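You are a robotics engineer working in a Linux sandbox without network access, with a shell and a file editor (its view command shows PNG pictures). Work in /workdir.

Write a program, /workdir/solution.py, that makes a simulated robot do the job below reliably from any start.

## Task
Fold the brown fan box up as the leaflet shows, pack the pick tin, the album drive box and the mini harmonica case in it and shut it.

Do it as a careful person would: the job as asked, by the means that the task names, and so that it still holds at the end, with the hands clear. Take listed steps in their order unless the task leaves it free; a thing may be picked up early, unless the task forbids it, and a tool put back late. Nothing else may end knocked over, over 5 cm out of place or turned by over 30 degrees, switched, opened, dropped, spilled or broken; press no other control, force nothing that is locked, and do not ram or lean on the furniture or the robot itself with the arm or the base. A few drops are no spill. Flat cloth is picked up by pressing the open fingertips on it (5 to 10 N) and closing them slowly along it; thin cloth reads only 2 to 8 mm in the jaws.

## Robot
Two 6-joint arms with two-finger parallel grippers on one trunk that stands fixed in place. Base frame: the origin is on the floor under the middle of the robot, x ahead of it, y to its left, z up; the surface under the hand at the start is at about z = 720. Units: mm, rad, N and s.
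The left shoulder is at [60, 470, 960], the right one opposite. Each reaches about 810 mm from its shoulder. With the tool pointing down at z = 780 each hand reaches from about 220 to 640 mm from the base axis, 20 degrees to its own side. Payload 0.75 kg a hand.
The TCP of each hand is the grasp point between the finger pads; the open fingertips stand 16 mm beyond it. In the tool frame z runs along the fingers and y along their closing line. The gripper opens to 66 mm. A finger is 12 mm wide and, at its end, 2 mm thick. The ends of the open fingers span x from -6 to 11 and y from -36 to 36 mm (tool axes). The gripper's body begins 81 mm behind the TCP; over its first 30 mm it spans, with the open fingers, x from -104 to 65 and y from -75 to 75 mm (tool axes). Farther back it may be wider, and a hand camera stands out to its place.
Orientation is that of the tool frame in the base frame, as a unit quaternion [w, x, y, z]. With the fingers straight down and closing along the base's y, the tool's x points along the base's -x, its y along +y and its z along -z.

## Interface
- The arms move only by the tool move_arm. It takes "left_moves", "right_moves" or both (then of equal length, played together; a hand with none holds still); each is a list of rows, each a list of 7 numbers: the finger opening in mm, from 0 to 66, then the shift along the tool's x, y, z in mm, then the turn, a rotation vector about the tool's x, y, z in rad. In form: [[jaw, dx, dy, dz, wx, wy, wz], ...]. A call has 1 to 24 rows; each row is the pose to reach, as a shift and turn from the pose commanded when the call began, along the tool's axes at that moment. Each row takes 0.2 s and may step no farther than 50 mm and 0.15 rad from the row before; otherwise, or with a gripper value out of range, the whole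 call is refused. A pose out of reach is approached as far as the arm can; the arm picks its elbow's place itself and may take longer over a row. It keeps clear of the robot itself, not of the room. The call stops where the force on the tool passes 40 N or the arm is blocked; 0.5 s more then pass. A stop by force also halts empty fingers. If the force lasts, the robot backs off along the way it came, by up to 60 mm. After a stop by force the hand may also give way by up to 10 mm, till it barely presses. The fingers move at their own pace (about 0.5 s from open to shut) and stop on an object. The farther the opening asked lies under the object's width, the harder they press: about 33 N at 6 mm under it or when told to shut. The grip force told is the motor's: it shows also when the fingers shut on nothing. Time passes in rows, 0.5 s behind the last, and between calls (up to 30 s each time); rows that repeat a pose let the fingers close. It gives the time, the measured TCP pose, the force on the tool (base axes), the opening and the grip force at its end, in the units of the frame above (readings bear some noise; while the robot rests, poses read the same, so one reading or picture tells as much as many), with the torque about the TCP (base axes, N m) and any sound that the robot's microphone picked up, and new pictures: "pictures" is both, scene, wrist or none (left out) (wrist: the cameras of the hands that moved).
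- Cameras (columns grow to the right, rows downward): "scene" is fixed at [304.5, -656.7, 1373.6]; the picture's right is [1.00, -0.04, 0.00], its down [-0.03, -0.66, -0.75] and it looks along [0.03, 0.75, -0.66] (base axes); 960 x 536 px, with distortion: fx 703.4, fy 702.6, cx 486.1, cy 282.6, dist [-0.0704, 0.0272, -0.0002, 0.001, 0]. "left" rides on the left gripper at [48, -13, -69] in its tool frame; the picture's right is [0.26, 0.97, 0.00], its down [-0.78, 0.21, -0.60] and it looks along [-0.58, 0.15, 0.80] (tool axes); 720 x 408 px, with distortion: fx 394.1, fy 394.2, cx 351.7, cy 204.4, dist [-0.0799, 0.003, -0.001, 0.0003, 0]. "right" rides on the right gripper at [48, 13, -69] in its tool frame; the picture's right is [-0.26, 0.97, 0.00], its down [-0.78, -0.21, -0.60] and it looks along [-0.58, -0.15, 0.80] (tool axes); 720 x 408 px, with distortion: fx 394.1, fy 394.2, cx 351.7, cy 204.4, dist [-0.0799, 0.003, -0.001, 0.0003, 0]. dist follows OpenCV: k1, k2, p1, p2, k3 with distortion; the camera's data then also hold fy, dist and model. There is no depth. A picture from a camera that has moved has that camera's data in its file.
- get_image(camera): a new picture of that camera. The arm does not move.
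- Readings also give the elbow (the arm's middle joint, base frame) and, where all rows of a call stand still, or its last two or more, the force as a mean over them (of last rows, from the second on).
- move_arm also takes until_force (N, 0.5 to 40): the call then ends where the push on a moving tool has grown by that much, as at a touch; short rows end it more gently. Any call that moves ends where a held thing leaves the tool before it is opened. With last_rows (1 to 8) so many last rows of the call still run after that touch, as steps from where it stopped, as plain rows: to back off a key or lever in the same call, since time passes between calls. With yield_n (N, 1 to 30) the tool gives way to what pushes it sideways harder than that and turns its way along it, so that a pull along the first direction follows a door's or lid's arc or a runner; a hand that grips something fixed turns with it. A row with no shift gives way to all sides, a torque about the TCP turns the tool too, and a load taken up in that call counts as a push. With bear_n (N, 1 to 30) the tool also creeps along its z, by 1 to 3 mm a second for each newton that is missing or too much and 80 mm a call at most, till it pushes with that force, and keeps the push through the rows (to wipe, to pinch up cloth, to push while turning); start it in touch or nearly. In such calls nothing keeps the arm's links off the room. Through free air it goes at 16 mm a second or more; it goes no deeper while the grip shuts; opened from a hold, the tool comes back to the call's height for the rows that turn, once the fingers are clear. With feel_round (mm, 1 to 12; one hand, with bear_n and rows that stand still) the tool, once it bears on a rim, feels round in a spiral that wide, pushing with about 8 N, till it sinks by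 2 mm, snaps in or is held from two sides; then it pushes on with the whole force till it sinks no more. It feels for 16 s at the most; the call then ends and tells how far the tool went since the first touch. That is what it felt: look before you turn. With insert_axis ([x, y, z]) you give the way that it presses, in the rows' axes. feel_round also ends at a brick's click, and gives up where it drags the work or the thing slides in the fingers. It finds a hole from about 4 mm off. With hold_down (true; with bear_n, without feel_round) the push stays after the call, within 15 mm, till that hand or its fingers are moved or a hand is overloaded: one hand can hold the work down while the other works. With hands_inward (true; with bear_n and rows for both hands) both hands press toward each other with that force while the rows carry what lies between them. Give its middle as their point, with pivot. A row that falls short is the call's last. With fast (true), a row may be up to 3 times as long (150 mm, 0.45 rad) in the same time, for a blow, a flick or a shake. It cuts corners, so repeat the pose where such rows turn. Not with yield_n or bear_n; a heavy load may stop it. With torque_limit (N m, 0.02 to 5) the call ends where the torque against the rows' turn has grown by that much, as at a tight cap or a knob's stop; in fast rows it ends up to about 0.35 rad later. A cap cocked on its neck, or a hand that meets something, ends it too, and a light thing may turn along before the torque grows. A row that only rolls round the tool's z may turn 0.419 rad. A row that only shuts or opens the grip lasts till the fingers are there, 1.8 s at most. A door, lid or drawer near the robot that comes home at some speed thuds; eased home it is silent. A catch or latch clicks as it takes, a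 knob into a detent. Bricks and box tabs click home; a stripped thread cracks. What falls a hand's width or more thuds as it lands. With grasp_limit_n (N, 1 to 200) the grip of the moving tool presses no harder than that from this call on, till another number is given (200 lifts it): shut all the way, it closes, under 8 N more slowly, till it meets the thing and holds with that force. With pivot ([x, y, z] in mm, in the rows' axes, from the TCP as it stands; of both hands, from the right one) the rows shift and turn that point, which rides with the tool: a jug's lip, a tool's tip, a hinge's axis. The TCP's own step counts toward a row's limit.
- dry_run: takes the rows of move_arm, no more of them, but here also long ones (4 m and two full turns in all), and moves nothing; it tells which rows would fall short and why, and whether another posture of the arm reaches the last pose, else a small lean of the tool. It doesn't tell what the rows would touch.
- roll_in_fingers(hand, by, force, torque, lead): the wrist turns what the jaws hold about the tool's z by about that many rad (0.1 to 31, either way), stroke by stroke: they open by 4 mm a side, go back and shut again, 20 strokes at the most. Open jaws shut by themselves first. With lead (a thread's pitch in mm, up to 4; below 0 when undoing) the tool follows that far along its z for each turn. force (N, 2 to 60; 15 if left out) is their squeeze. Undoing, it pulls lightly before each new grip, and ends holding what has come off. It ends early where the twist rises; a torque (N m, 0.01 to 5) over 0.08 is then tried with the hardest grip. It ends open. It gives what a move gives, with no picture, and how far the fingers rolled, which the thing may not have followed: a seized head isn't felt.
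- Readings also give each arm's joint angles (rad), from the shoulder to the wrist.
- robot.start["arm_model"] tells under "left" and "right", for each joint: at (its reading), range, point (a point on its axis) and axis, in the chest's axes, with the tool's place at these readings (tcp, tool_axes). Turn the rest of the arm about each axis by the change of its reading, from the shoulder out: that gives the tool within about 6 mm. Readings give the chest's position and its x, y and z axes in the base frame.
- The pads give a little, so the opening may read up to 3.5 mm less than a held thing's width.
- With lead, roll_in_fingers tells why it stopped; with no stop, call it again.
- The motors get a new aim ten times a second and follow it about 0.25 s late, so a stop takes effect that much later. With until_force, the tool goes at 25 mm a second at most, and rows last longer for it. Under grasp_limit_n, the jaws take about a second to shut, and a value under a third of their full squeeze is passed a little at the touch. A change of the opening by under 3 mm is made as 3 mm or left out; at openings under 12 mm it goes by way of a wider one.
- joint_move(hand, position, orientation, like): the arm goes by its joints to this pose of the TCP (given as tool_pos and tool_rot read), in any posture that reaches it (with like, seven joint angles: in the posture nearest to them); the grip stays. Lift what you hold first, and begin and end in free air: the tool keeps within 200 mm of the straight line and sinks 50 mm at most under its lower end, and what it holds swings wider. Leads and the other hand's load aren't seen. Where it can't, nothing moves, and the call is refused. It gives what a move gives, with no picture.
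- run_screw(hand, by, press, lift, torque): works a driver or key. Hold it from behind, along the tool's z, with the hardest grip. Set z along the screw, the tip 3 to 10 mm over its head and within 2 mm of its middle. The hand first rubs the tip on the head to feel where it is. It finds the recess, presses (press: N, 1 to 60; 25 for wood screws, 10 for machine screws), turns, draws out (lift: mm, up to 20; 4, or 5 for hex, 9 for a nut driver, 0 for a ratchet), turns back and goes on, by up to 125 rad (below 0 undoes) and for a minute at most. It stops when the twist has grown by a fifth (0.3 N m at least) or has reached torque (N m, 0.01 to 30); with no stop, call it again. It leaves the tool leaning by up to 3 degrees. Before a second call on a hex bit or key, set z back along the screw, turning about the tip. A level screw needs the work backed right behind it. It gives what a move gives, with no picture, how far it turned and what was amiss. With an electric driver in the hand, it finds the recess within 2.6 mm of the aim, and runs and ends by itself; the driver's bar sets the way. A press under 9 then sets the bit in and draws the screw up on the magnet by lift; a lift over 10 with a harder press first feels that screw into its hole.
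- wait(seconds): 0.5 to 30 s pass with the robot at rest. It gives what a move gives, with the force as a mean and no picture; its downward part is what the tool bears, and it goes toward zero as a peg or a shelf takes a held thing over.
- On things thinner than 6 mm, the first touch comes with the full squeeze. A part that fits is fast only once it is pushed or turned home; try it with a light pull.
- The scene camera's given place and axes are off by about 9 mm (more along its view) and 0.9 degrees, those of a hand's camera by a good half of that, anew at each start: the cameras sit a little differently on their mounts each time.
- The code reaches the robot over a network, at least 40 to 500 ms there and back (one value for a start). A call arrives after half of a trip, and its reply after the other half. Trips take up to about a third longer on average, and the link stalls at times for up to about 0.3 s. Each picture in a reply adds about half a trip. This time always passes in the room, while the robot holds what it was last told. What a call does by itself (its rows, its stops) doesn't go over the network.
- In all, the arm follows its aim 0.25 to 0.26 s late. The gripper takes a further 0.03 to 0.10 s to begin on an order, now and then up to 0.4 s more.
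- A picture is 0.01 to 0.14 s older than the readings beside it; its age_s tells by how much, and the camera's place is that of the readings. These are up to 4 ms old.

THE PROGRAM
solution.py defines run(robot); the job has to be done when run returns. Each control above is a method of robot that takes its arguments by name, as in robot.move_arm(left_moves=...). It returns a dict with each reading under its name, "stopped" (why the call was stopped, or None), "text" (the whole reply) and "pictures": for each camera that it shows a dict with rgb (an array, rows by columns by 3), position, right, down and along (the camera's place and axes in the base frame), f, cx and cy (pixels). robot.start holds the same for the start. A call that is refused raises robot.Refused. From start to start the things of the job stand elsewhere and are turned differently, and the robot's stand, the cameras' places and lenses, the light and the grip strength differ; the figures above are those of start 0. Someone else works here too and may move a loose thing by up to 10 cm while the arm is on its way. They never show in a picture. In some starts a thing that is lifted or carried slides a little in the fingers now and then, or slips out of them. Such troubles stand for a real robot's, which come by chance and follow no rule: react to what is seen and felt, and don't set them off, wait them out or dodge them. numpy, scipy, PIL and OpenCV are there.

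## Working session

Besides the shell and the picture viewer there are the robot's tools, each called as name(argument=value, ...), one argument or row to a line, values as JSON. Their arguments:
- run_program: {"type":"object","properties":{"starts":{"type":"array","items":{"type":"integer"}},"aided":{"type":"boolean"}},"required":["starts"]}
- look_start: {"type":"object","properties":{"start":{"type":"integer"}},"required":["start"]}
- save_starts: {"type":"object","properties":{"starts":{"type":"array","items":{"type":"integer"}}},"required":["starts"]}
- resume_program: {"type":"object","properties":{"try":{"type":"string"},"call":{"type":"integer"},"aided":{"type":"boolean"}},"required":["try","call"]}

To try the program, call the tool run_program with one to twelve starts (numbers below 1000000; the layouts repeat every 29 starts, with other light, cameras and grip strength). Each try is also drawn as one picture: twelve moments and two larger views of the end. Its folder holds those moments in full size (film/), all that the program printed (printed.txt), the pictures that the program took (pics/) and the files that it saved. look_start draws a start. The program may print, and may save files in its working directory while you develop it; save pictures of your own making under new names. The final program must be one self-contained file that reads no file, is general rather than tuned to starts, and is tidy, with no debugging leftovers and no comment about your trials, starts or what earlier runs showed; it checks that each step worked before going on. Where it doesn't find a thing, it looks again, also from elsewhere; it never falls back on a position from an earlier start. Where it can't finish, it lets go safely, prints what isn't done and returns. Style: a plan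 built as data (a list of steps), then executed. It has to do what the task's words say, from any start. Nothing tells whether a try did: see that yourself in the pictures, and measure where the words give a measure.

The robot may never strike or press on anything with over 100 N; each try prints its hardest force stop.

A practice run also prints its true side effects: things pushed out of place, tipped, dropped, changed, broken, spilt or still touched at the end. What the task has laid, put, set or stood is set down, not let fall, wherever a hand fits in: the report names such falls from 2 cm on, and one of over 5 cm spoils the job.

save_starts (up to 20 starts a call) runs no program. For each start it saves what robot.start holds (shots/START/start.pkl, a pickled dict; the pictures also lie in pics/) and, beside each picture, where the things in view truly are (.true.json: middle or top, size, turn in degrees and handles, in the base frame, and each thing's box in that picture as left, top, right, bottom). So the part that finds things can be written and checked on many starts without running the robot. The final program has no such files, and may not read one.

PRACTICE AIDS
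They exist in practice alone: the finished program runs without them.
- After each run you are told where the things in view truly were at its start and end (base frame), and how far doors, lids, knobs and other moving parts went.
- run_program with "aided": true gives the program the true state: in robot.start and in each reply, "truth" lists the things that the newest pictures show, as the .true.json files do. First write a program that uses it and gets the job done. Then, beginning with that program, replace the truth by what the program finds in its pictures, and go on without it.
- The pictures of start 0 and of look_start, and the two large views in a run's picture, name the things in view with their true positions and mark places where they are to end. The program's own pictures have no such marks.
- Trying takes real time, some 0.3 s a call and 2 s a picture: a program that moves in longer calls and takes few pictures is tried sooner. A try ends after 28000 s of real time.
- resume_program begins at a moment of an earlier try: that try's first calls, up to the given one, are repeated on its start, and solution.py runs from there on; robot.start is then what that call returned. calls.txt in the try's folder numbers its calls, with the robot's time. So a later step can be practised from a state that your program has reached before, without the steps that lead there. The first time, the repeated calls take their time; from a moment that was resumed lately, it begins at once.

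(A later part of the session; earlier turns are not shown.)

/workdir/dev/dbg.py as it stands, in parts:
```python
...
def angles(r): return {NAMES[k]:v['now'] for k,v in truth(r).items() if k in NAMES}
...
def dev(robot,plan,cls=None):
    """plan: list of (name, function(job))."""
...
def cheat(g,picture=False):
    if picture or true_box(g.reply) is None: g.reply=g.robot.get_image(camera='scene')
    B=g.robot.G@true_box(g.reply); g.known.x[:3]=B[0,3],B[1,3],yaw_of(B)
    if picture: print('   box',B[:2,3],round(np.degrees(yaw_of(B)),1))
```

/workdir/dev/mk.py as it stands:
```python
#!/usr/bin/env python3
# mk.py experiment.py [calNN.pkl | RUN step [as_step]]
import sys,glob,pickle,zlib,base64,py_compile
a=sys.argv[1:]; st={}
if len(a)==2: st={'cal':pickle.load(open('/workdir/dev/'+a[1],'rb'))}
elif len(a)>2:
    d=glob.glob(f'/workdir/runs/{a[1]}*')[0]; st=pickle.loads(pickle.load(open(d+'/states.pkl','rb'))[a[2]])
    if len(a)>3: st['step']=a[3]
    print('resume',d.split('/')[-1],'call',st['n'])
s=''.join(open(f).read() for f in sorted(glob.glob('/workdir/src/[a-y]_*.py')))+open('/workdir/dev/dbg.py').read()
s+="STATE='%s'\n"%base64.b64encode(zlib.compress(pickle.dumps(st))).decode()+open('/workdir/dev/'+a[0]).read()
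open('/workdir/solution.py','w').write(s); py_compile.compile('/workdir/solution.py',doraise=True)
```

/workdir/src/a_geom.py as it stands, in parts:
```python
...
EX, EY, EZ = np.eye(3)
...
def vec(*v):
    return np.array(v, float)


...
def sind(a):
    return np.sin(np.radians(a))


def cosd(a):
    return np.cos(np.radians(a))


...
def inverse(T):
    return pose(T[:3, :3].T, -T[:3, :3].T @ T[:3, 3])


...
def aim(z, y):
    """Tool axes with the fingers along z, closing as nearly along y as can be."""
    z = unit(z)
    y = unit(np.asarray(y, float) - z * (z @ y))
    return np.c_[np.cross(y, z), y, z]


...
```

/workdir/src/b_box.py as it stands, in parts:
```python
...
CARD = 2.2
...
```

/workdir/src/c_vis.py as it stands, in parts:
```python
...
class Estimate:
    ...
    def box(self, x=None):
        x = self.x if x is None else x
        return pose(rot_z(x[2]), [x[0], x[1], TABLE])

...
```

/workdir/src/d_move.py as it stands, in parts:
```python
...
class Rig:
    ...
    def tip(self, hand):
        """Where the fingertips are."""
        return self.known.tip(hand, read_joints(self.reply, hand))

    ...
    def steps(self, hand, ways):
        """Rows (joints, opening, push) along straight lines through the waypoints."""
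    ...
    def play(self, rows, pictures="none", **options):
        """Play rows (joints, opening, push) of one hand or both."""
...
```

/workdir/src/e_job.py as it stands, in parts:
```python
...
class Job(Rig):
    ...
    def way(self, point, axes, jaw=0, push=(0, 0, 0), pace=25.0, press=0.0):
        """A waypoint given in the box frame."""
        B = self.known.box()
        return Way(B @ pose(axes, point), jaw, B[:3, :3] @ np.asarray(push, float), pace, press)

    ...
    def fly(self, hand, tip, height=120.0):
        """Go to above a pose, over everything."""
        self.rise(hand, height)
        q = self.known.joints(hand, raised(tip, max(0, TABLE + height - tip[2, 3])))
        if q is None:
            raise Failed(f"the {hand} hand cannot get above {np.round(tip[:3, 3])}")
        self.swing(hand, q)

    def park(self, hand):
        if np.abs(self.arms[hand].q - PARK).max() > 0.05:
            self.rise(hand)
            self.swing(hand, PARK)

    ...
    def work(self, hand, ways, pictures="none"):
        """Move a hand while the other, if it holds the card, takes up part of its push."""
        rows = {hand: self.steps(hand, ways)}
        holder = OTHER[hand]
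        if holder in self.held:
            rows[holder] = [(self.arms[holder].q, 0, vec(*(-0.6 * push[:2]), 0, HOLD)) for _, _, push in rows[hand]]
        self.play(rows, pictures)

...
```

resume_program(
  try="016_start17",
  call=5,
  aided=true,
)

```text
start 17: the program ran to its end; ended at 79 s after 43 calls; force stops 0; side effects: none; picture: runs/020_start17/film.png
truly, at the start (base frame, mm): brown fan box middle [441.0, 89.0, 722.0], turned 8.0 degrees; pick tin middle [438.0, -224.0, 732.0], turned 85.0 degrees; brown fan box inside top [441.0, 90.0, 723.0], turned 8.0 degrees; album drive box middle [364.0, -223.0, 733.0], turned 89.0 degrees; mini harmonica case middle [294.0, -222.0, 734.0], turned 94.0 degrees; folded tour t-shirt middle [431.0, -441.0, 772.0], turned -90.0 degrees; folded tour t-shirt middle [427.0, -439.0, 751.0], turned -89.0 degrees; merchandise tray middle [366.0, -223.0, 725.0], turned 89.0 degrees; folded tour t-shirt middle [427.0, -445.0, 730.0], turned -91.0 degrees; brown fan box left side middle [332.0, 72.0, 722.0], turned to 0.0 degrees (shut 90.0, open 0.0); brown fan box left front ear middle [346.0, -21.0, 722.0], turned to -0.0 degrees (shut 90.0, open 0.0); brown fan box left back ear middle [318.0, 164.0, 721.0], turned to 0.0 degrees (shut 90.0, open 0.0); brown fan box front wall middle [455.0, -4.0, 722.0], turned to -0.0 degrees (shut 90.0, open 0.0); brown fan box wall top middle [459.0, -31.0, 722.0], turned to -0.0 degrees (shut 90.0, open 0.0); brown fan box inner wall middle [463.0, -57.0, 722.0], turned to 0.0 degrees (shut 90.0, open 0.0); brown fan box back wall middle [428.0, 181.0, 722.0], turned to 0.2 degrees (shut 90.0, open 0.0)
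truly, at the end (base frame, mm): brown fan box middle [392.0, 30.0, 721.0], turned 5.0 degrees; pick tin middle [438.0, -224.0, 732.0], turned 85.0 degrees; brown fan box inside top [392.0, 32.0, 723.0], turned 5.0 degrees; album drive box middle [364.0, -223.0, 733.0], turned 89.0 degrees; mini harmonica case middle [294.0, -222.0, 734.0], turned 94.0 degrees; brown fan box left side middle [282.0, 21.0, 722.0], turned to 0.5 degrees (shut 90.0, open 0.0); brown fan box left back ear middle [274.0, 113.0, 722.0], turned to 0.6 degrees (shut 90.0, open 0.0); brown fan box left front ear middle [290.0, -74.0, 722.0], turned to 0.5 degrees (shut 90.0, open 0.0); brown fan box back wall middle [384.0, 123.0, 722.0], turned to 0.0 degrees (shut 90.0, open 0.0); brown fan box front wall middle [400.0, -63.0, 722.0], turned to 0.7 degrees (shut 90.0, open 0.0); brown fan box left lid wing middle [277.0, 205.0, 722.0], turned to 0.1 degrees (shut 90.0, open 0.0); brown fan box wall top middle [403.0, -90.0, 722.0], turned to -0.1 degrees (shut 90.0, open 0.0); brown fan box lid middle [377.0, 211.0, 722.0], turned to -0.0 degrees (shut 90.0, open 0.0); brown fan box inner wall middle [405.0, -117.0, 722.0], turned to -0.1 degrees (shut 90.0, open 0.0); brown fan box right side middle [503.0, 40.0, 722.0], turned to 0.6 degrees (shut 90.0, open 0.0); brown fan box right back ear middle [494.0, 132.0, 722.0], turned to 0.4 degrees (shut 90.0, open 0.0)
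truly, parts that move: brown fan box left side turns from 90 (shut) to 0 (open) degrees: 0 at the start, 0 to 0.5 on the way, 0.5 at the end; brown fan box left front ear turns from 90 (shut) to 0 (open) degrees: -0 at the start, -0 to 0.5 on the way, 0.5 at the end; brown fan box left back ear turns from 90 (shut) to 0 (open) degrees: 0 at the start, 0 to 0.6 on the way, 0.6 at the end; brown fan box front wall turns from 90 (shut) to 0 (open) degrees: -0 at the start, -0 to 0.7 on the way, 0.7 at the end; brown fan box wall top turns from 90 (shut) to 0 (open) degrees: -0 at the start, -0.1 to -0 on the way, -0.1 at the end; brown fan box inner wall turns from 90 (shut) to 0 (open) degrees: 0 at the start, -0.1 to 0 on the way, -0.1 at the end; brown fan box back wall turns from 90 (shut) to 0 (open) degrees: 0.2 at the start, -0.2 to 0.2 on the way, 0 at the end; brown fan box right side turns from 90 (shut) to 0 (open) degrees: 0 at the start, 0 to 0.7 on the way, 0.6 at the end
== s+ @ 5
7 l [107  12   2] e[ 1  2 -1] F[-9  9 12] w65 |  
8 l [109  13   2] e[ 4  3 -1] F[ 7 -5 10] w57 |  box[2 0] 0 
expect 54.5 jaw 54.979203563539386
9 l [107  13  10] e[ 4  3 -2] F[ 4 -4 12] w56 |  box[2 0] 0 
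10 l [98 12 21] e[ 2  2 -2] F[ 0  1 12] w52 |  box[ 2 -1] 0 
11 l [111  13  74] e[2 3 1] F[-9 11  1] w66 |  
== s+2 @ 11
12 l [110  11  78] e[ 1  2 -2] F[ 4 -4 -4] w66 |  
14 l [107  10   2] e[1 0 0] F[0 0 9] w66 |  
15 l [107  10   2] e[2 0 0] F[ 8 -6 11] w58 |  box[2 0] -0 
expect 48.5 jaw 55.746250689979824
16 l [106  12   9] e[ 2  2 -2] F[ 5 -5 12] w56 |  box[2 0] -0 
17 l [98 10 20] e[ 1  0 -2] F[-1  0 12] w52 |  box[2 0] -0 
18 l [110  11  75] e[2 1 2] F[-9 10  1] w66 |  
== s+3 @ 18
19 l [111   9  77] e[ 1  1 -3] F[ 2  0 -4] w66 |  
21 l [106  12   2] e[0 2 0] F[-9 10 14] w65 |  
22 l [108  13   2] e[ 3  3 -1] F[-3  4 12] w58 |  
expect 30.5 jaw 57.56715307834646
23 l [106  13   9] e[ 2  3 -2] F[ 4 -3 14] w57 |  
24 l [103  13  14] e[ 2  3 -3] F[ 2 -3 14] w53 |  box[2 0] 0 
25 l [102  12  13] e[ 3  2 -2] F[ 4 -4 15] w50 |  box[2 0] 0 
26 l [98 13 10] e[ 5  3 -2] F[ 6 -6 10] w35 |  box[5 0] 0 
27 l [94 14  8] e[ 7  4 -2] F[ 8 -8  8] w23 |  box[6 0] 0 
28 l [91 14  7] e[ 8  4 -1] F[ 7 -7  9] w16 |  box[7 0] 1 
29 l [110  12  73] e[ 2  2 -1] F[-10   9   0] w66 |  box[-2  1] 0 
== s- @ 29
30 l [114   9  79] e[ 3  1 -1] F[ 5 -6 -4] w66 |  
32 l [-107   13    3] e[0 3 0] F[-1  4 12] w66 |  
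33 l [-106   14    2] e[-1  4 -1] F[-3  8 15] w59 |  box[-2  0] -0 
expect 54.5 jaw 54.979203563539386
34 l [-102   13   10] e[ 2  3 -1] F[-5  7 15] w56 |  box[-2  0] -0 
35 l [-92  13  20] e[ 3  3 -3] F[-7 11 16] w51 |  box[-2  0] -0 
36 l [-110    8   72] e[-1 -2 -1] F[ 5 -8 -2] w66 |  box[-4 -4] -1 
== s-2 @ 36
37 l [-106   12   78] e[-2  0 -2] F[ 1 -2 -5] w66 |  
39 l [-107   12    2] e[-1  2 -1] F[ 0  2 14] w66 |  
40 l [-105   13    2] e[ 0  3 -1] F[-1  6 16] w59 |  
expect 42.5 jaw 56.436239623177734
41 l [-102   12   10] e[ 2  2 -1] F[-4  7 14] w56 |  
42 l [-96  12  18] e[ 3  2 -3] F[-4  8 15] w52 |  box[-2 -1] -0 
43 l [-94  12  16] e[ 2  2 -2] F[-6 11 15] w47 |  box[-3 -1] -0 
44 l [-93  12  13] e[-1  2 -2] F[-7 10 16] w35 |  box[-5 -1] -1 
45 l [-90  13   9] e[-4  3 -2] F[-8 11 17] w22 |  box[-7 -1] -1 
46 l [-88  12   7] e[-5  2 -2] F[-9 11 19] w16 |  box[-7 -2] -1 
47 l [-110    9   74] e[-1 -1  1] F[ 4 -8 -4] w66 |  box[ 3 -9] -0 
== look @ 47
   box [392.6  27.1] 4.6
== end @ 48
{}
```

```bash
cd /workdir; cat > dev/f5.py <<'E'
def pry(g,hand,hinge,out,width,camera,slant=0,N=8,flat=-1.6):
    cheat(g)
    def at(phi,d,jaw,cmd=None,press=N,lift=0,pace=8):
        c=out*cosd(phi)+EZ*sind(phi); z=out*sind(phi)-EZ*cosd(phi)
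        z=z*cosd(slant)-camera*sind(slant); R=aim(z,np.cross(z,camera)); R=aim(z,c*np.sign(c@R[:,1]))
        return g.way(hinge-out*d+c*jaw/2+EZ*(CARD+lift+5*abs(R[2,0])+1.5*sind(max(phi,0))),R,jaw if cmd is None else cmd,pace=pace,press=press)
    def M(t): 
        T=inverse(g.known.box())@g.tip(hand); print('   ',t,'moment',g.known.box()[:3,:3].T@g.reply[hand+'_moment']*100,'w',g.reply[hand+'_width'],g.reply[hand+'_gripper_force'],'tilt',np.degrees(np.arcsin(T[2,1]*np.sign(T[:3,1]@out))).round(2))
    d=61-width
    g.fly(hand,at(flat,d,66).tip,80)
    g.work(hand,[at(flat,d,66,press=0,lift=10,pace=25),at(flat,d,66,press=0,pace=4),at(flat,d,66)],'wrist'); M('down')
    d=58.8-width
    g.work(hand,[at(flat,d,59,57),at(flat,d,59,57)],'wrist'); M('57')
    g.work(hand,[at(flat,d,59,51),at(flat,d,59,51)],'wrist'); M('51')
    g.work(hand,[at(2,d,59,51),at(4,d,59,51)],'wrist'); M('4')
    g.work(hand,[at(8,d,59,51),at(12,d,59,51)],'wrist'); M('12')
    g.work(hand,[at(12,d,66,66),at(12,d,66,66,press=0),at(0,d,66,66,press=0,lift=70,pace=25)])
def run(robot):
    dev(robot,[('s+',lambda g:(g.park('right'),pry(g,'left',vec(86.5,10,0),EX,48,EY,0))),
      ('s+2',lambda g:pry(g,'left',vec(86.5,10,0),EX,48,EY,0,flat=-0.5))])
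E
python3 dev/mk.py f5.py 016 hold s+
```

```text
resume 016_start17 call 5
```

resume_program(
  try="016_start17",
  call=5,
  aided=true,
)

```text
start 17: the program ran to its end; ended at 9 s after 0 calls; force stops 0; side effects: none; picture: runs/021_start17/film.png
truly, at the start (base frame, mm): brown fan box middle [441.0, 89.0, 722.0], turned 8.0 degrees; pick tin middle [438.0, -224.0, 732.0], turned 85.0 degrees; brown fan box inside top [441.0, 90.0, 723.0], turned 8.0 degrees; album drive box middle [364.0, -223.0, 733.0], turned 89.0 degrees; mini harmonica case middle [294.0, -222.0, 734.0], turned 94.0 degrees; folded tour t-shirt middle [431.0, -441.0, 772.0], turned -90.0 degrees; folded tour t-shirt middle [427.0, -439.0, 751.0], turned -89.0 degrees; merchandise tray middle [366.0, -223.0, 725.0], turned 89.0 degrees; folded tour t-shirt middle [427.0, -445.0, 730.0], turned -91.0 degrees; brown fan box left side middle [332.0, 72.0, 722.0], turned to 0.0 degrees (shut 90.0, open 0.0); brown fan box left front ear middle [346.0, -21.0, 722.0], turned to -0.0 degrees (shut 90.0, open 0.0); brown fan box left back ear middle [318.0, 164.0, 721.0], turned to 0.0 degrees (shut 90.0, open 0.0); brown fan box front wall middle [455.0, -4.0, 722.0], turned to -0.0 degrees (shut 90.0, open 0.0); brown fan box wall top middle [459.0, -31.0, 722.0], turned to -0.0 degrees (shut 90.0, open 0.0); brown fan box inner wall middle [463.0, -57.0, 722.0], turned to 0.0 degrees (shut 90.0, open 0.0); brown fan box back wall middle [428.0, 181.0, 722.0], turned to 0.2 degrees (shut 90.0, open 0.0)
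truly, at the end (base frame, mm): brown fan box middle [395.0, 41.0, 721.0], turned 6.0 degrees; pick tin middle [438.0, -224.0, 732.0], turned 85.0 degrees; brown fan box inside top [395.0, 42.0, 723.0], turned 6.0 degrees; album drive box middle [364.0, -223.0, 733.0], turned 89.0 degrees; mini harmonica case middle [294.0, -222.0, 734.0], turned 94.0 degrees; brown fan box back wall middle [386.0, 133.0, 722.0], turned to 0.0 degrees (shut 90.0, open 0.0); brown fan box front wall middle [405.0, -52.0, 722.0], turned to 0.1 degrees (shut 90.0, open 0.0); brown fan box left side middle [285.0, 30.0, 722.0], turned to 0.3 degrees (shut 90.0, open 0.0); brown fan box right side middle [506.0, 52.0, 722.0], turned to 0.2 degrees (shut 90.0, open 0.0); brown fan box wall top middle [407.0, -79.0, 722.0], turned to 0.0 degrees (shut 90.0, open 0.0); brown fan box left back ear middle [276.0, 122.0, 722.0], turned to 0.2 degrees (shut 90.0, open 0.0); brown fan box left front ear middle [295.0, -65.0, 722.0], turned to 0.2 degrees (shut 90.0, open 0.0); brown fan box right back ear middle [496.0, 144.0, 722.0], turned to 0.3 degrees (shut 90.0, open 0.0); brown fan box inner wall middle [410.0, -106.0, 722.0], turned to 0.0 degrees (shut 90.0, open 0.0); brown fan box right front ear middle [515.0, -43.0, 722.0], turned to 0.1 degrees (shut 90.0, open 0.0); brown fan box lid middle [378.0, 221.0, 722.0], turned to -0.0 degrees (shut 90.0, open 0.0)
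truly, parts that move: brown fan box left side turns from 90 (shut) to 0 (open) degrees: 0 at the start, 0 to 0.3 on the way, 0.3 at the end; brown fan box left front ear turns from 90 (shut) to 0 (open) degrees: -0 at the start, -0 to 0.2 on the way, 0.2 at the end; brown fan box left back ear turns from 90 (shut) to 0 (open) degrees: 0 at the start, 0 to 0.2 on the way, 0.2 at the end; brown fan box front wall turns from 90 (shut) to 0 (open) degrees: -0 at the start, -0 to 0.1 on the way, 0.1 at the end; brown fan box wall top turns from 90 (shut) to 0 (open) degrees: -0 at the start, -0 to -0 on the way, 0 at the end; brown fan box inner wall turns from 90 (shut) to 0 (open) degrees: 0 at the start, 0 to 0 on the way, 0 at the end; brown fan box back wall turns from 90 (shut) to 0 (open) degrees: 0.2 at the start, 0 to 0.2 on the way, 0 at the end; brown fan box right side turns from 90 (shut) to 0 (open) degrees: 0 at the start, 0 to 0.2 on the way, 0.2 at the end
== s+ @ 5
Traceback (most recent call last):
  File "solution.py", line 746, in dev
    snap(name); print('==',name,'@',tap.n); f(g)
                                            ~^^^
  File "solution.py", line 774, in <lambda>
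    dev(robot,[('s+',lambda g:(g.park('right'),pry(g,'left',vec(86.5,10,0),EX,48,EY,0))),
                                               ~~~^^^^^^^^^^^^^^^^^^^^^^^^^^^^^^^^^^^^
  File "solution.py", line 765, in pry
    g.fly(hand,at(flat,d,66).tip,80)
    ~~~~~^^^^^^^^^^^^^^^^^^^^^^^^^^^
  File "solution.py", line 607, in fly
    raise Failed(f"the {hand} hand cannot get above {np.round(tip[:3, 3])}")
<run_path>.Failed: the left hand cannot get above [501.  57. 721.]

{}
```

```bash
cd /workdir; ls runs/021*/pics; cat dev/mont.py; python3 dev/mont.py 2 720 $(ls runs/021*/pics/*left.png | tail -10 | head -6)
```

```text
006_scene.json
006_scene.png
import sys,cv2,numpy as np,glob
def mont(files,out,cols=2,w=720):
    ims=[]
    for f in files:
        im=cv2.imread(f); im=cv2.resize(im,(w,int(w*408/720)),interpolation=cv2.INTER_AREA if im.shape[1]>w else cv2.INTER_CUBIC)
        cv2.putText(im,f.split('/')[-1][:-4],(5,18),0,0.55,(0,255,255),2); ims.append(im)
    while len(ims)%cols: ims.append(ims[0]*0)
    cv2.imwrite(out,np.vstack([np.hstack(ims[i:i+cols]) for i in range(0,len(ims),cols)]))
if __name__=='__main__':
    mont(sys.argv[3:],'/tmp/m.png',int(sys.argv[1]),int(sys.argv[2]))ls: cannot access 'runs/021*/pics/*left.png': No such file or directory
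Traceback (most recent call last):
  File "/workdir/dev/mont.py", line 10, in <module>
    mont(sys.argv[3:],'/tmp/m.png',int(sys.argv[1]),int(sys.argv[2]))
    ~~~~^^^^^^^^^^^^^^^^^^^^^^^^^^^^^^^^^^^^^^^^^^^^^^^^^^^^^^^^^^^^^
  File "/workdir/dev/mont.py", line 8, in mont
    cv2.imwrite(out,np.vstack([np.hstack(ims[i:i+cols]) for i in range(0,len(ims),cols)]))
                    ~~~~~~~~~^^^^^^^^^^^^^^^^^^^^^^^^^^^^^^^^^^^^^^^^^^^^^^^^^^^^^^^^^^^^
ValueError: need at least one array to concatenate
```

View /tmp/m.png

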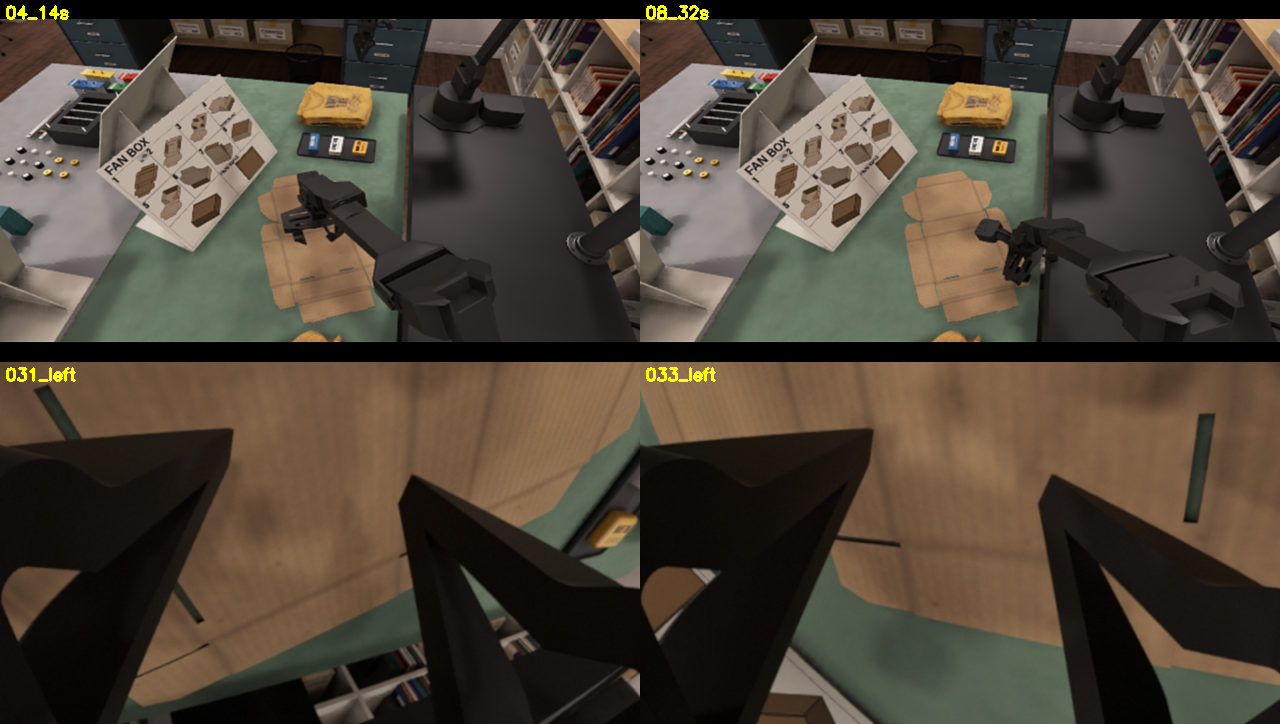

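```bash
cd /workdir; sed -i 's/EX,48,EY,0/EX,48,EY,10/' dev/f5.py; python3 dev/mk.py f5.py 016 hold s+
```

```text
resume 016_start17 call 5
```

resume_program(
  try="016_start17",
  call=5,
  aided=true,
)

```text
start 17: the program ran to its end; ended at 32 s after 15 calls; force stops 0; side effects: none; picture: runs/022_start17/film.png
truly, at the start (base frame, mm): brown fan box middle [441.0, 89.0, 722.0], turned 8.0 degrees; pick tin middle [438.0, -224.0, 732.0], turned 85.0 degrees; brown fan box inside top [441.0, 90.0, 723.0], turned 8.0 degrees; album drive box middle [364.0, -223.0, 733.0], turned 89.0 degrees; mini harmonica case middle [294.0, -222.0, 734.0], turned 94.0 degrees; folded tour t-shirt middle [431.0, -441.0, 772.0], turned -90.0 degrees; folded tour t-shirt middle [427.0, -439.0, 751.0], turned -89.0 degrees; merchandise tray middle [366.0, -223.0, 725.0], turned 89.0 degrees; folded tour t-shirt middle [427.0, -445.0, 730.0], turned -91.0 degrees; brown fan box left side middle [332.0, 72.0, 722.0], turned to 0.0 degrees (shut 90.0, open 0.0); brown fan box left front ear middle [346.0, -21.0, 722.0], turned to -0.0 degrees (shut 90.0, open 0.0); brown fan box left back ear middle [318.0, 164.0, 721.0], turned to 0.0 degrees (shut 90.0, open 0.0); brown fan box front wall middle [455.0, -4.0, 722.0], turned to -0.0 degrees (shut 90.0, open 0.0); brown fan box wall top middle [459.0, -31.0, 722.0], turned to -0.0 degrees (shut 90.0, open 0.0); brown fan box inner wall middle [463.0, -57.0, 722.0], turned to 0.0 degrees (shut 90.0, open 0.0); brown fan box back wall middle [428.0, 181.0, 722.0], turned to 0.2 degrees (shut 90.0, open 0.0)
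truly, at the end (base frame, mm): brown fan box middle [387.0, 41.0, 721.0], turned 6.0 degrees; pick tin middle [438.0, -224.0, 732.0], turned 85.0 degrees; brown fan box inside top [386.0, 43.0, 723.0], turned 6.0 degrees; album drive box middle [364.0, -223.0, 733.0], turned 89.0 degrees; mini harmonica case middle [294.0, -222.0, 734.0], turned 94.0 degrees; brown fan box right side middle [497.0, 53.0, 722.0], turned to 0.1 degrees (shut 90.0, open 0.0); brown fan box right back ear middle [487.0, 145.0, 722.0], turned to 0.3 degrees (shut 90.0, open 0.0); brown fan box right front ear middle [506.0, -42.0, 722.0], turned to 0.3 degrees (shut 90.0, open 0.0); brown fan box back wall middle [377.0, 134.0, 722.0], turned to 0.1 degrees (shut 90.0, open 0.0); brown fan box front wall middle [396.0, -52.0, 722.0], turned to 0.2 degrees (shut 90.0, open 0.0); brown fan box right lid wing middle [467.0, 235.0, 722.0], turned to 0.1 degrees (shut 90.0, open 0.0); brown fan box wall top middle [399.0, -79.0, 722.0], turned to -0.0 degrees (shut 90.0, open 0.0); brown fan box inner wall middle [402.0, -106.0, 722.0], turned to -0.0 degrees (shut 90.0, open 0.0); brown fan box lid middle [368.0, 221.0, 722.0], turned to -0.1 degrees (shut 90.0, open 0.0); brown fan box left side middle [276.0, 29.0, 722.0], turned to 0.3 degrees (shut 90.0, open 0.0); brown fan box left back ear middle [267.0, 122.0, 722.0], turned to 0.3 degrees (shut 90.0, open 0.0)
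truly, parts that move: brown fan box left side turns from 90 (shut) to 0 (open) degrees: 0 at the start, 0 to 0.3 on the way, 0.3 at the end; brown fan box left front ear turns from 90 (shut) to 0 (open) degrees: -0 at the start, -0 to 0.2 on the way, 0.2 at the end; brown fan box left back ear turns from 90 (shut) to 0 (open) degrees: 0 at the start, 0 to 0.3 on the way, 0.3 at the end; brown fan box front wall turns from 90 (shut) to 0 (open) degrees: -0 at the start, -0 to 0.2 on the way, 0.2 at the end; brown fan box wall top turns from 90 (shut) to 0 (open) degrees: -0 at the start, -0 to -0 on the way, -0 at the end; brown fan box inner wall turns from 90 (shut) to 0 (open) degrees: 0 at the start, 0 to 0 on the way, -0 at the end; brown fan box back wall turns from 90 (shut) to 0 (open) degrees: 0.2 at the start, 0 to 0.2 on the way, 0.1 at the end; brown fan box right side turns from 90 (shut) to 0 (open) degrees: 0 at the start, 0 to 13.9 on the way, 0.1 at the end
== s+ @ 5
7 l [106  12   2] e[0 2 0] F[-10  10  12] w65 |  
    down moment [-11.4 -37.1  11. ] w 65.4 0.0 tilt -1.95
8 l [108  12   1] e[ 2  2 -1] F[ 8 -8 12] w58 |  box[2 0] 0 
    57 moment [23.4  3.9  1. ] w 57.8 0.7 tilt -1.6
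9 l [109  12   1] e[ 4  2 -1] F[10 -9 10] w52 |  
    51 moment [19.3 46.5 -7. ] w 52.3 5.8 tilt -1.51
10 l [109  13   3] e[ 4  3 -2] F[ 11 -10  10] w52 | s+=6 
    4 moment [14. 55. -5.] w 52.2 5.1 tilt 3.74
11 l [108  12   8] e[ 3  2 -2] F[ 5 -6 12] w50 | s+=0 
    12 moment [13.7 52.   8. ] w 50.2 0.1 tilt 11.77
12 l [108  10  74] e[0 0 1] F[-10  11   1] w66 |  box[-4  1] 0 
== s+2 @ 12
13 l [113   9  80] e[0 0 0] F[ 6 -8 -3] w66 |  
15 l [106  12   1] e[-1  2 -2] F[ 7 -6 14] w66 |  
    down moment [25.3 63.9 -9. ] w 65.9 0.1 tilt -0.84
16 l [106  11   2] e[ 1  1 -1] F[-4  4 10] w59 |  
    57 moment [-4.7 23.6 -4. ] w 59.0 7.4 tilt -0.8
17 l [107  11   1] e[ 2  1 -2] F[0 1 9] w53 |  
    51 moment [ 4.6 26.7 -1. ] w 53.0 5.6 tilt -0.82
18 l [107  12   3] e[ 2  2 -2] F[ 7 -7 12] w53 | s+=5 
    4 moment [ 18.7  68.5 -11. ] w 52.8 6.1 tilt 3.19
19 l [107  12   8] e[ 2  2 -2] F[ 5 -5 14] w52 | s+=14 
    12 moment [21.7 68.2  2. ] w 52.5 4.8 tilt 11.38
20 l [108  13  71] e[ 0  3 -2] F[-11  10   1] w66 | s+=0 box[-4  0] 0 
== end @ 20
{'s+': 0}
```

```bash
cd /workdir; python3 - <<'E'
import glob,cv2,numpy as np
fs=sorted(glob.glob('runs/022*/pics/*left.png'))[-10:]
ims=[]
for f in fs:
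    im=cv2.imread(f)[20:220,170:570]; im=np.clip(255*(im/255.)**0.7,0,255).astype('u1'); cv2.putText(im,f[-12:-4],(5,18),0,0.55,(0,255,255),2); ims.append(im)
cv2.imwrite('/tmp/m.png',np.hstack([np.vstack(ims[:5]),np.vstack(ims[5:])]))
E
```

```text
(no output)
```

View /tmp/m.png

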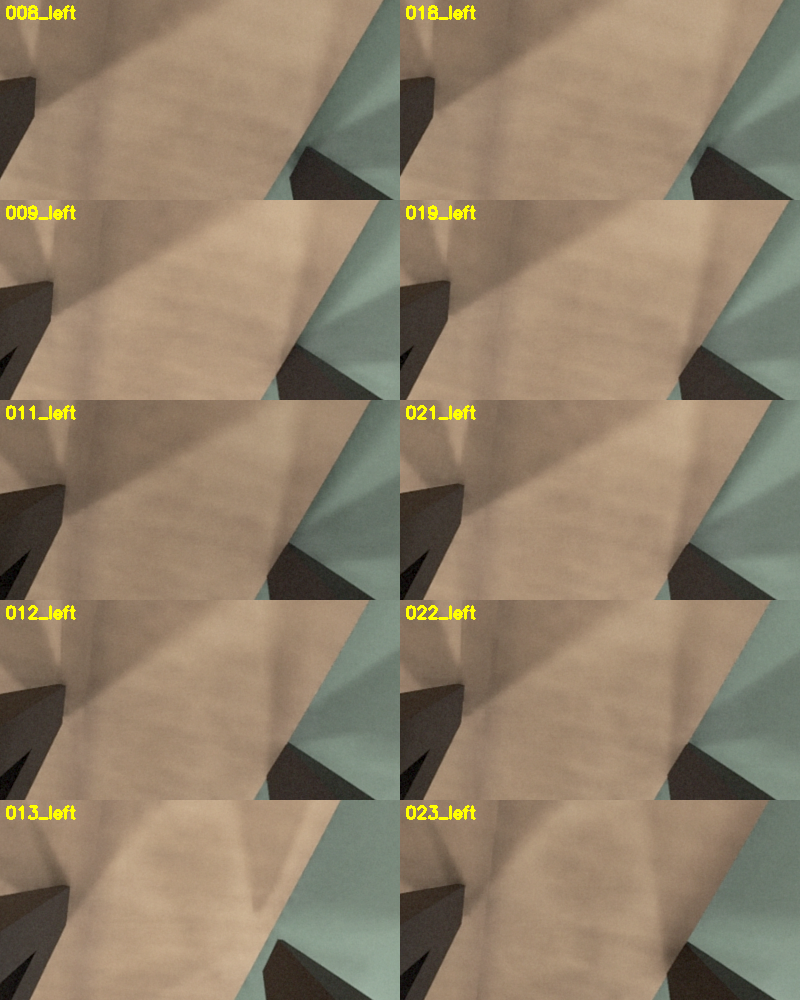

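```bash
cd /workdir; cat > dev/f5.py <<'E'
def pry(g,hand,hinge,out,width,camera,slant=0,N=8,flat=-1.2,limit=None,name='side+',tilt=42):
    cheat(g); g.robot.quiet=True
    def at(phi,d,jaw,cmd=None,press=N,lift=0,pace=8):
        c=out*cosd(phi)+EZ*sind(phi); z=out*sind(phi)-EZ*cosd(phi)
        z=z*cosd(slant)-camera*sind(slant); R=aim(z,np.cross(z,camera)); R=aim(z,c*np.sign(c@R[:,1]))
        return g.way(hinge-out*d+c*jaw/2+EZ*(CARD+lift+5*abs(R[2,0])+1.5*sind(max(phi,0))),R,jaw if cmd is None else cmd,pace=pace,press=press)
    def M(t): print('   R',name,N,limit,t,'w',g.reply[hand+'_width'],'grip',g.reply[hand+'_gripper_force'],'Fz',g.reply[hand+'_ft_force'][2],'angle',angles(g.reply).get(name))
    d=62-width
    g.fly(hand,at(flat,d,66).tip,80)
    g.work(hand,[at(flat,d,66,press=0,lift=10,pace=25),at(flat,d,66,press=0,pace=4),at(flat,d,66,press=N/2),at(flat,d,66)])
    d=58-width
    if limit:
        g.play({hand:g.steps(hand,[at(flat,d,59,0)]*5)},grasp_limit_n=limit); M('shut')
        g.work(hand,[at(p,d,58,0) for p in (2,6,12,18)]); M('18')
        g.work(hand,[at(p,d,56,0) for p in np.arange(24,tilt+1,6)]); M('end')
        g.play({hand:g.steps(hand,[at(tilt,d,66,66)]*2)},grasp_limit_n=200)
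    else:
        g.work(hand,[at(flat,d,59,56),at(flat,d,58,53),at(flat,d,58,53)]); M('shut')
        g.work(hand,[at(p,d,58,j) for p,j in ((2,53),(6,53),(12,50),(18,50))]); M('18')
        g.work(hand,[at(p,d,55,47) for p in np.arange(24,tilt+1,6)]); M('end')
    g.work(hand,[at(tilt,d,66,66),at(tilt,d,66,66,press=0),at(tilt-20,d,66,66,press=0,lift=25,pace=25),at(0,d,66,66,press=0,lift=70,pace=25)]); M('set')
def run(robot):
    dev(robot,[('s+',lambda g:(g.park('right'),pry(g,'left',vec(86.5,10,0),EX,48,EY,10,20))),
      ('w+',lambda g:pry(g,'left',vec(82,195,0),EX,40.5,EY,0,14,name='wing+')),
      ('flap',lambda g:pry(g,'left',vec(0,245.4,0),EY,39.6,-EX,0,14,name='flap')),
      ('s-',lambda g:pry(g,'left',vec(-86.5,10,0),-EX,48,EY,10,20,limit=9,name='side-')),
      ('w-',lambda g:pry(g,'left',vec(-82,195,0),-EX,40.5,EY,0,14,limit=6,name='wing-')),
      ('inner',lambda g:pry(g,'left',vec(0,-124,0),-EY,44.5,-EX,10,20,name='inner')),
      ])
E
python3 dev/mk.py f5.py 016 hold s+
```

```text
resume 016_start17 call 5
```

resume_program(
  try="016_start17",
  call=5,
  aided=true,
)

```text
start 17: the program ran to its end; ended at 68 s after 27 calls; force stops 1, the hardest at 40 N; side effects: none; picture: runs/023_start17/film.png
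truly, at the start (base frame, mm): brown fan box middle [441.0, 89.0, 722.0], turned 8.0 degrees; pick tin middle [438.0, -224.0, 732.0], turned 85.0 degrees; brown fan box inside top [441.0, 90.0, 723.0], turned 8.0 degrees; album drive box middle [364.0, -223.0, 733.0], turned 89.0 degrees; mini harmonica case middle [294.0, -222.0, 734.0], turned 94.0 degrees; folded tour t-shirt middle [431.0, -441.0, 772.0], turned -90.0 degrees; folded tour t-shirt middle [427.0, -439.0, 751.0], turned -89.0 degrees; merchandise tray middle [366.0, -223.0, 725.0], turned 89.0 degrees; folded tour t-shirt middle [427.0, -445.0, 730.0], turned -91.0 degrees; brown fan box left side middle [332.0, 72.0, 722.0], turned to 0.0 degrees (shut 90.0, open 0.0); brown fan box left front ear middle [346.0, -21.0, 722.0], turned to -0.0 degrees (shut 90.0, open 0.0); brown fan box left back ear middle [318.0, 164.0, 721.0], turned to 0.0 degrees (shut 90.0, open 0.0); brown fan box front wall middle [455.0, -4.0, 722.0], turned to -0.0 degrees (shut 90.0, open 0.0); brown fan box wall top middle [459.0, -31.0, 722.0], turned to -0.0 degrees (shut 90.0, open 0.0); brown fan box inner wall middle [463.0, -57.0, 722.0], turned to 0.0 degrees (shut 90.0, open 0.0); brown fan box back wall middle [428.0, 181.0, 722.0], turned to 0.2 degrees (shut 90.0, open 0.0)
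truly, at the end (base frame, mm): brown fan box middle [387.0, 29.0, 721.0], turned 8.0 degrees; pick tin middle [438.0, -224.0, 732.0], turned 85.0 degrees; brown fan box inside top [387.0, 30.0, 723.0], turned 8.0 degrees; album drive box middle [364.0, -223.0, 733.0], turned 89.0 degrees; mini harmonica case middle [294.0, -222.0, 734.0], turned 94.0 degrees; brown fan box left side middle [277.0, 14.0, 722.0], turned to 0.6 degrees (shut 90.0, open 0.0); brown fan box left back ear middle [265.0, 105.0, 722.0], turned to 0.3 degrees (shut 90.0, open 0.0); brown fan box back wall middle [374.0, 121.0, 722.0], turned to 0.1 degrees (shut 90.0, open 0.0); brown fan box left front ear middle [290.0, -80.0, 722.0], turned to 0.5 degrees (shut 90.0, open 0.0); brown fan box front wall middle [400.0, -64.0, 722.0], turned to 1.1 degrees (shut 90.0, open 0.0); brown fan box wall top middle [403.0, -91.0, 722.0], turned to -0.1 degrees (shut 90.0, open 0.0); brown fan box left lid wing middle [263.0, 198.0, 722.0], turned to 0.5 degrees (shut 90.0, open 0.0); brown fan box inner wall middle [407.0, -117.0, 723.0], turned to -0.1 degrees (shut 90.0, open 0.0); brown fan box lid middle [362.0, 208.0, 722.0], turned to -0.2 degrees (shut 90.0, open 0.0); brown fan box right side middle [496.0, 44.0, 724.0], turned to 5.6 degrees (shut 90.0, open 0.0); brown fan box right back ear middle [484.0, 136.0, 724.0], turned to 0.2 degrees (shut 90.0, open 0.0)
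truly, parts that move: brown fan box left side turns from 90 (shut) to 0 (open) degrees: 0 at the start, 0 to 0.6 on the way, 0.6 at the end; brown fan box left front ear turns from 90 (shut) to 0 (open) degrees: -0 at the start, -0 to 0.5 on the way, 0.5 at the end; brown fan box left back ear turns from 90 (shut) to 0 (open) degrees: 0 at the start, 0 to 0.3 on the way, 0.3 at the end; brown fan box front wall turns from 90 (shut) to 0 (open) degrees: -0 at the start, -0 to 1.1 on the way, 1.1 at the end; brown fan box wall top turns from 90 (shut) to 0 (open) degrees: -0 at the start, -0.1 to -0 on the way, -0.1 at the end; brown fan box inner wall turns from 90 (shut) to 0 (open) degrees: 0 at the start, -0.1 to 0 on the way, -0.1 at the end; brown fan box back wall turns from 90 (shut) to 0 (open) degrees: 0.2 at the start, -0.3 to 0.2 on the way, 0.1 at the end; brown fan box right side turns from 90 (shut) to 0 (open) degrees: 0 at the start, 0 to 22.4 on the way, 5.6 at the end
 -11  22] w56 |  box[3 0] 0 
   R side+ 20 None shut w 56.5 grip 9.9 Fz 21.5 angle 0.4
9 l [106  14  10] e[ 2  4 -2] F[ 10 -10  22] w55 | s+=22 box[3 0] 0 
   R side+ 20 None 18 w 55.2 grip 15.4 Fz 22.4 angle 22.4
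10 l [100  15  17] e[ 3  5 -5] F[ 5 -5 20] w44 | s+=6 box[-2  1] 0 
   R side+ 20 None end w 44.5 grip 0.0 Fz 19.8 angle 5.5
11 l [112  13  74] e[2 3 1] F[-8 10  0] w66 |  box[-5  2] 0 
   R side+ 20 None set w 65.6 grip 0.0 Fz 0.4 angle 5.5
== w+ @ 11
   R wing+ 14 None shut w 56.3 grip 10.0 Fz 19.9 angle None
   R wing+ 14 None 18 w 53.8 grip 11.4 Fz 21.9 angle None
17 l [ 87 197  17] e[ 2  2 -4] F[ 6 -1 15] w45 |  box[-1 -2] 1 
   R wing+ 14 None end w 45.0 grip 0.2 Fz 15.2 angle None
18 l [ 97 194  71] e[ 0 -1 -1] F[-7  4  2] w66 |  box[-5 -1] 2 
   R wing+ 14 None set w 65.9 grip 0.0 Fz 2.0 angle None
== flap @ 18
22 l [ -1 257   1] e[-1  1 -1] F[-3  3 23] w58 |  box[1 3] 0 
   R flap 14 None shut w 58.2 grip 16.0 Fz 23.3 angle 0.9
23 l [ -1 255  10] e[-1  1 -2] F[-6  6 21] w52 | flap=27 
   R flap 14 None 18 w 52.3 grip 9.1 Fz 20.8 angle 27.3
24 l [ -1 250  18] e[-1  2 -4] F[-9 11 26] w46 | flap=56 
   R flap 14 None end w 46.4 grip 0.0 Fz 26.0 angle 56.5
25 l [  2 262  74] e[2 2 1] F[ 5 -5 -2] w66 | flap=25 box[ 3 -4] -0 
   R flap 14 None set w 65.9 grip 0.1 Fz -2.2 angle 25.1
== s- @ 25
   R side- 20 9 shut w 58.1 grip 9.3 Fz 23.9 angle 0.3
   R side- 20 9 18 w 40.6 grip 0.0 Fz 22.4 angle 0.1
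31 l [-84  14   7] e[ 13   4 -15] F[-1  5 14] w13 |  box[-6  0] -0 
   R side- 20 9 end w 13.4 grip 0.1 Fz 14.5 angle 0.2
32 l [-97   8  22] e[ 4 -2 -4] F[0 0 2] w44 |  box[-3 -7] 0 stopped in row 2 (left hand): the force on the tool passed its limit at 40 N (the readings are from after the stop); the commanded pose is now the measured one
"solution.py", line 781, in <lambda>
    ('s-',lambda g:pry(g,'left',vec(-86.5,10,0),-EX,48,EY,10,20,limit=9,name='side-')),
                   ~~~^^^^^^^^^^^^^^^^^^^^^^^^^^^^^^^^^^^^^^^^^^^^^^^^^^^^^^^^^^^^^^^
  File "solution.py", line 771, in pry
    g.play({hand:g.steps(hand,[at(tilt,d,66,66)]*2)},grasp_limit_n=200)
    ~~~~~~^^^^^^^^^^^^^^^^^^^^^^^^^^^^^^^^^^^^^^^^^^^^^^^^^^^^^^^^^^^^^
  File "solution.py", line 546, in play
    raise Failed(f"the arm was stopped: {self.reply['stopped']}")
<run_path>.Failed: the arm was stopped: stopped in row 2 (left hand): the force on the tool passed its limit at 40 N (the readings are from after the stop); the commanded pose is now the measured one

{'s+': 6, 'flap': 25}
```

```bash
cd /workdir; python3 - <<'E'
import glob,cv2,numpy as np
fs=sorted(glob.glob('runs/017*/pics/*left.png'))[-10:]
ims=[]
for f in fs:
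    im=cv2.imread(f)[20:220,170:570]; im=np.clip(255*(im/255.)**0.7,0,255).astype('u1'); cv2.putText(im,f[-12:-4],(5,18),0,0.55,(0,255,255),2); ims.append(im)
cv2.imwrite('/tmp/m.png',np.hstack([np.vstack(ims[:5]),np.vstack(ims[5:])]))
E
```

```text
(no output)
```

View /tmp/m.png

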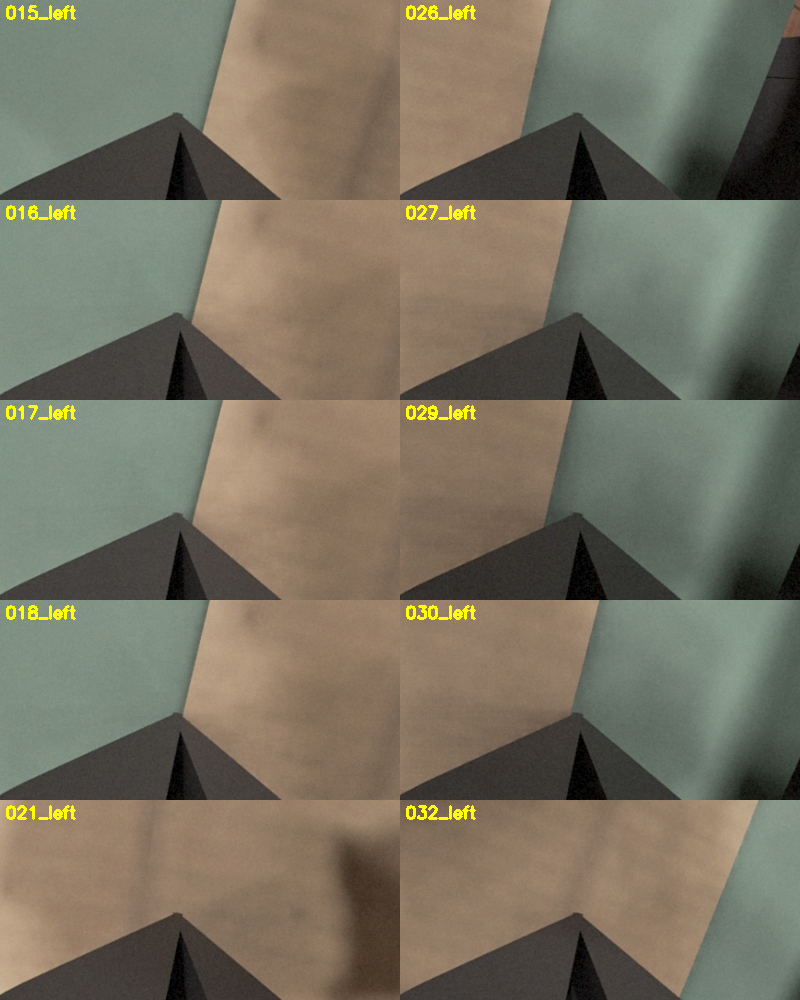

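```bash
cd /workdir; cat > dev/f5.py <<'E'
P={'side+':(vec(86.5,10,0),EX,48,EY,10),'side-':(vec(-86.5,10,0),-EX,48,EY,15),'wing+':(vec(82,195,0),EX,40.5,EY,0),'wing-':(vec(-82,195,0),-EX,40.5,EY,0),'flap':(vec(0,245.4,0),EY,39.6,-EX,0)}
def pry(g,name,stage,tilt=42,N=16,hand='left',hold=0):
    hinge,out,width,camera,slant=P[name]
    cheat(g); g.robot.quiet=True; start=angles(g.reply).get(name,0)
    def at(phi,d,jaw,cmd=None,press=N,lift=0,pace=8):
        c=out*cosd(phi)+EZ*sind(phi); z=out*sind(phi)-EZ*cosd(phi)
        z=z*cosd(slant)-camera*sind(slant); R=aim(z,np.cross(z,camera)); R=aim(z,c*np.sign(c@R[:,1]))
        return g.way(hinge-out*d+c*jaw/2+EZ*(CARD+lift+5*abs(R[2,0])+1.5*sind(max(phi,0))),R,jaw if cmd is None else cmd,pace=pace,press=press)
    def M(t): print('   R',name,stage,t,'w',g.reply[hand+'_width'],'grip',g.reply[hand+'_gripper_force'],'F',g.reply[hand+'_ft_force'],'angle',angles(g.reply).get(name))
    flat=-1.0 if stage==1 else 0 if stage==2 else 14
    reach=width*cosd(start); h=width*sind(start) if stage>1 else 0
    d=62-reach if stage<3 else 46
    g.fly(hand,at(flat,d,66).tip,80)
    g.work(hand,[at(flat,d,66,press=0,lift=10,pace=25),at(flat,d,66,press=0,pace=4),at(flat,d,66,press=4)])
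    if stage==3:
        g.work(hand,[at(flat,d,66)]+[at(14,d,j) for j in (60,54,48,42,36,30)]+[at(p,d,j) for p,j in((10,26),(6,22),(3,22),(3,22))]+[at(3,d,22)]*hold); M('flat'); tilt=3
        g.work(hand,[at(14,d,30),at(14,d,50),at(14,d,66)]); tilt=14
    else:
        g.work(hand,[at(flat,d,63,62,4),at(flat,d,60,58,4),at(flat,d,58,55,4),at(flat,d,58,55,4),at(flat,d,58,55),at(flat,d,58,55)]); M('shut')
        w=g.reply[hand+'_width']+0.5; d=w-reach; cmd=55
        th=np.arange(0,170.0,0.5); E=np.c_[width*cosd(th)+d,width*sind(th)]; J=np.sqrt(np.maximum((E**2).sum(1)-h*h,1)); PH=np.degrees(np.arctan2(E[:,1],E[:,0])-np.arctan2(h,J)); ways=[]
        for phi in [flat,2,6]+list(np.arange(tilt,8,-6)[::-1]):
            k=np.argmax(PH>=phi); jaw=J[k]
            if cmd>jaw-2.2: cmd=min(cmd-3,jaw-3.5)
            ways.append(at(phi,d,jaw,cmd))
        g.work(hand,ways); M(f'tilted, expect {th[k]}')
        if stage==2:
            last=d*cosd(tilt)-(0 if 'side' in name else 6)
            g.work(hand,[at(tilt,d,j+1.5,j) for j in list(np.linspace(cmd-3,last,7))+[last]*(1+hold)]); M('over')
            g.work(hand,[at(tilt,d,j) for j in(25,45)])
    g.work(hand,[at(tilt,d,66,66),at(tilt,d,66,66,press=0),at(max(0,tilt-20),d,66,66,press=0,lift=25,pace=25),at(0,d,66,66,press=0,lift=80,pace=25)]); M('set')
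def run(robot):
    dev(robot,[('s+',lambda g:(g.park('right'),g.park('left'),cheat(g,1),pry(g,'side+',1),pry(g,'side+',2,46))),
      ('s-',lambda g:(pry(g,'side-',1),pry(g,'side-',2,46))),
      ('w+',lambda g:(pry(g,'wing+',1),pry(g,'wing+',2),pry(g,'wing+',3))),
      ('flap',lambda g:(pry(g,'flap',1),pry(g,'flap',2),pry(g,'flap',3,hold=20))),
      ('w-',lambda g:(pry(g,'wing-',1),pry(g,'wing-',2,hold=10))),
      ])
E
python3 dev/mk.py f5.py 016 hold s+
```

```text
resume 016_start17 call 5
```

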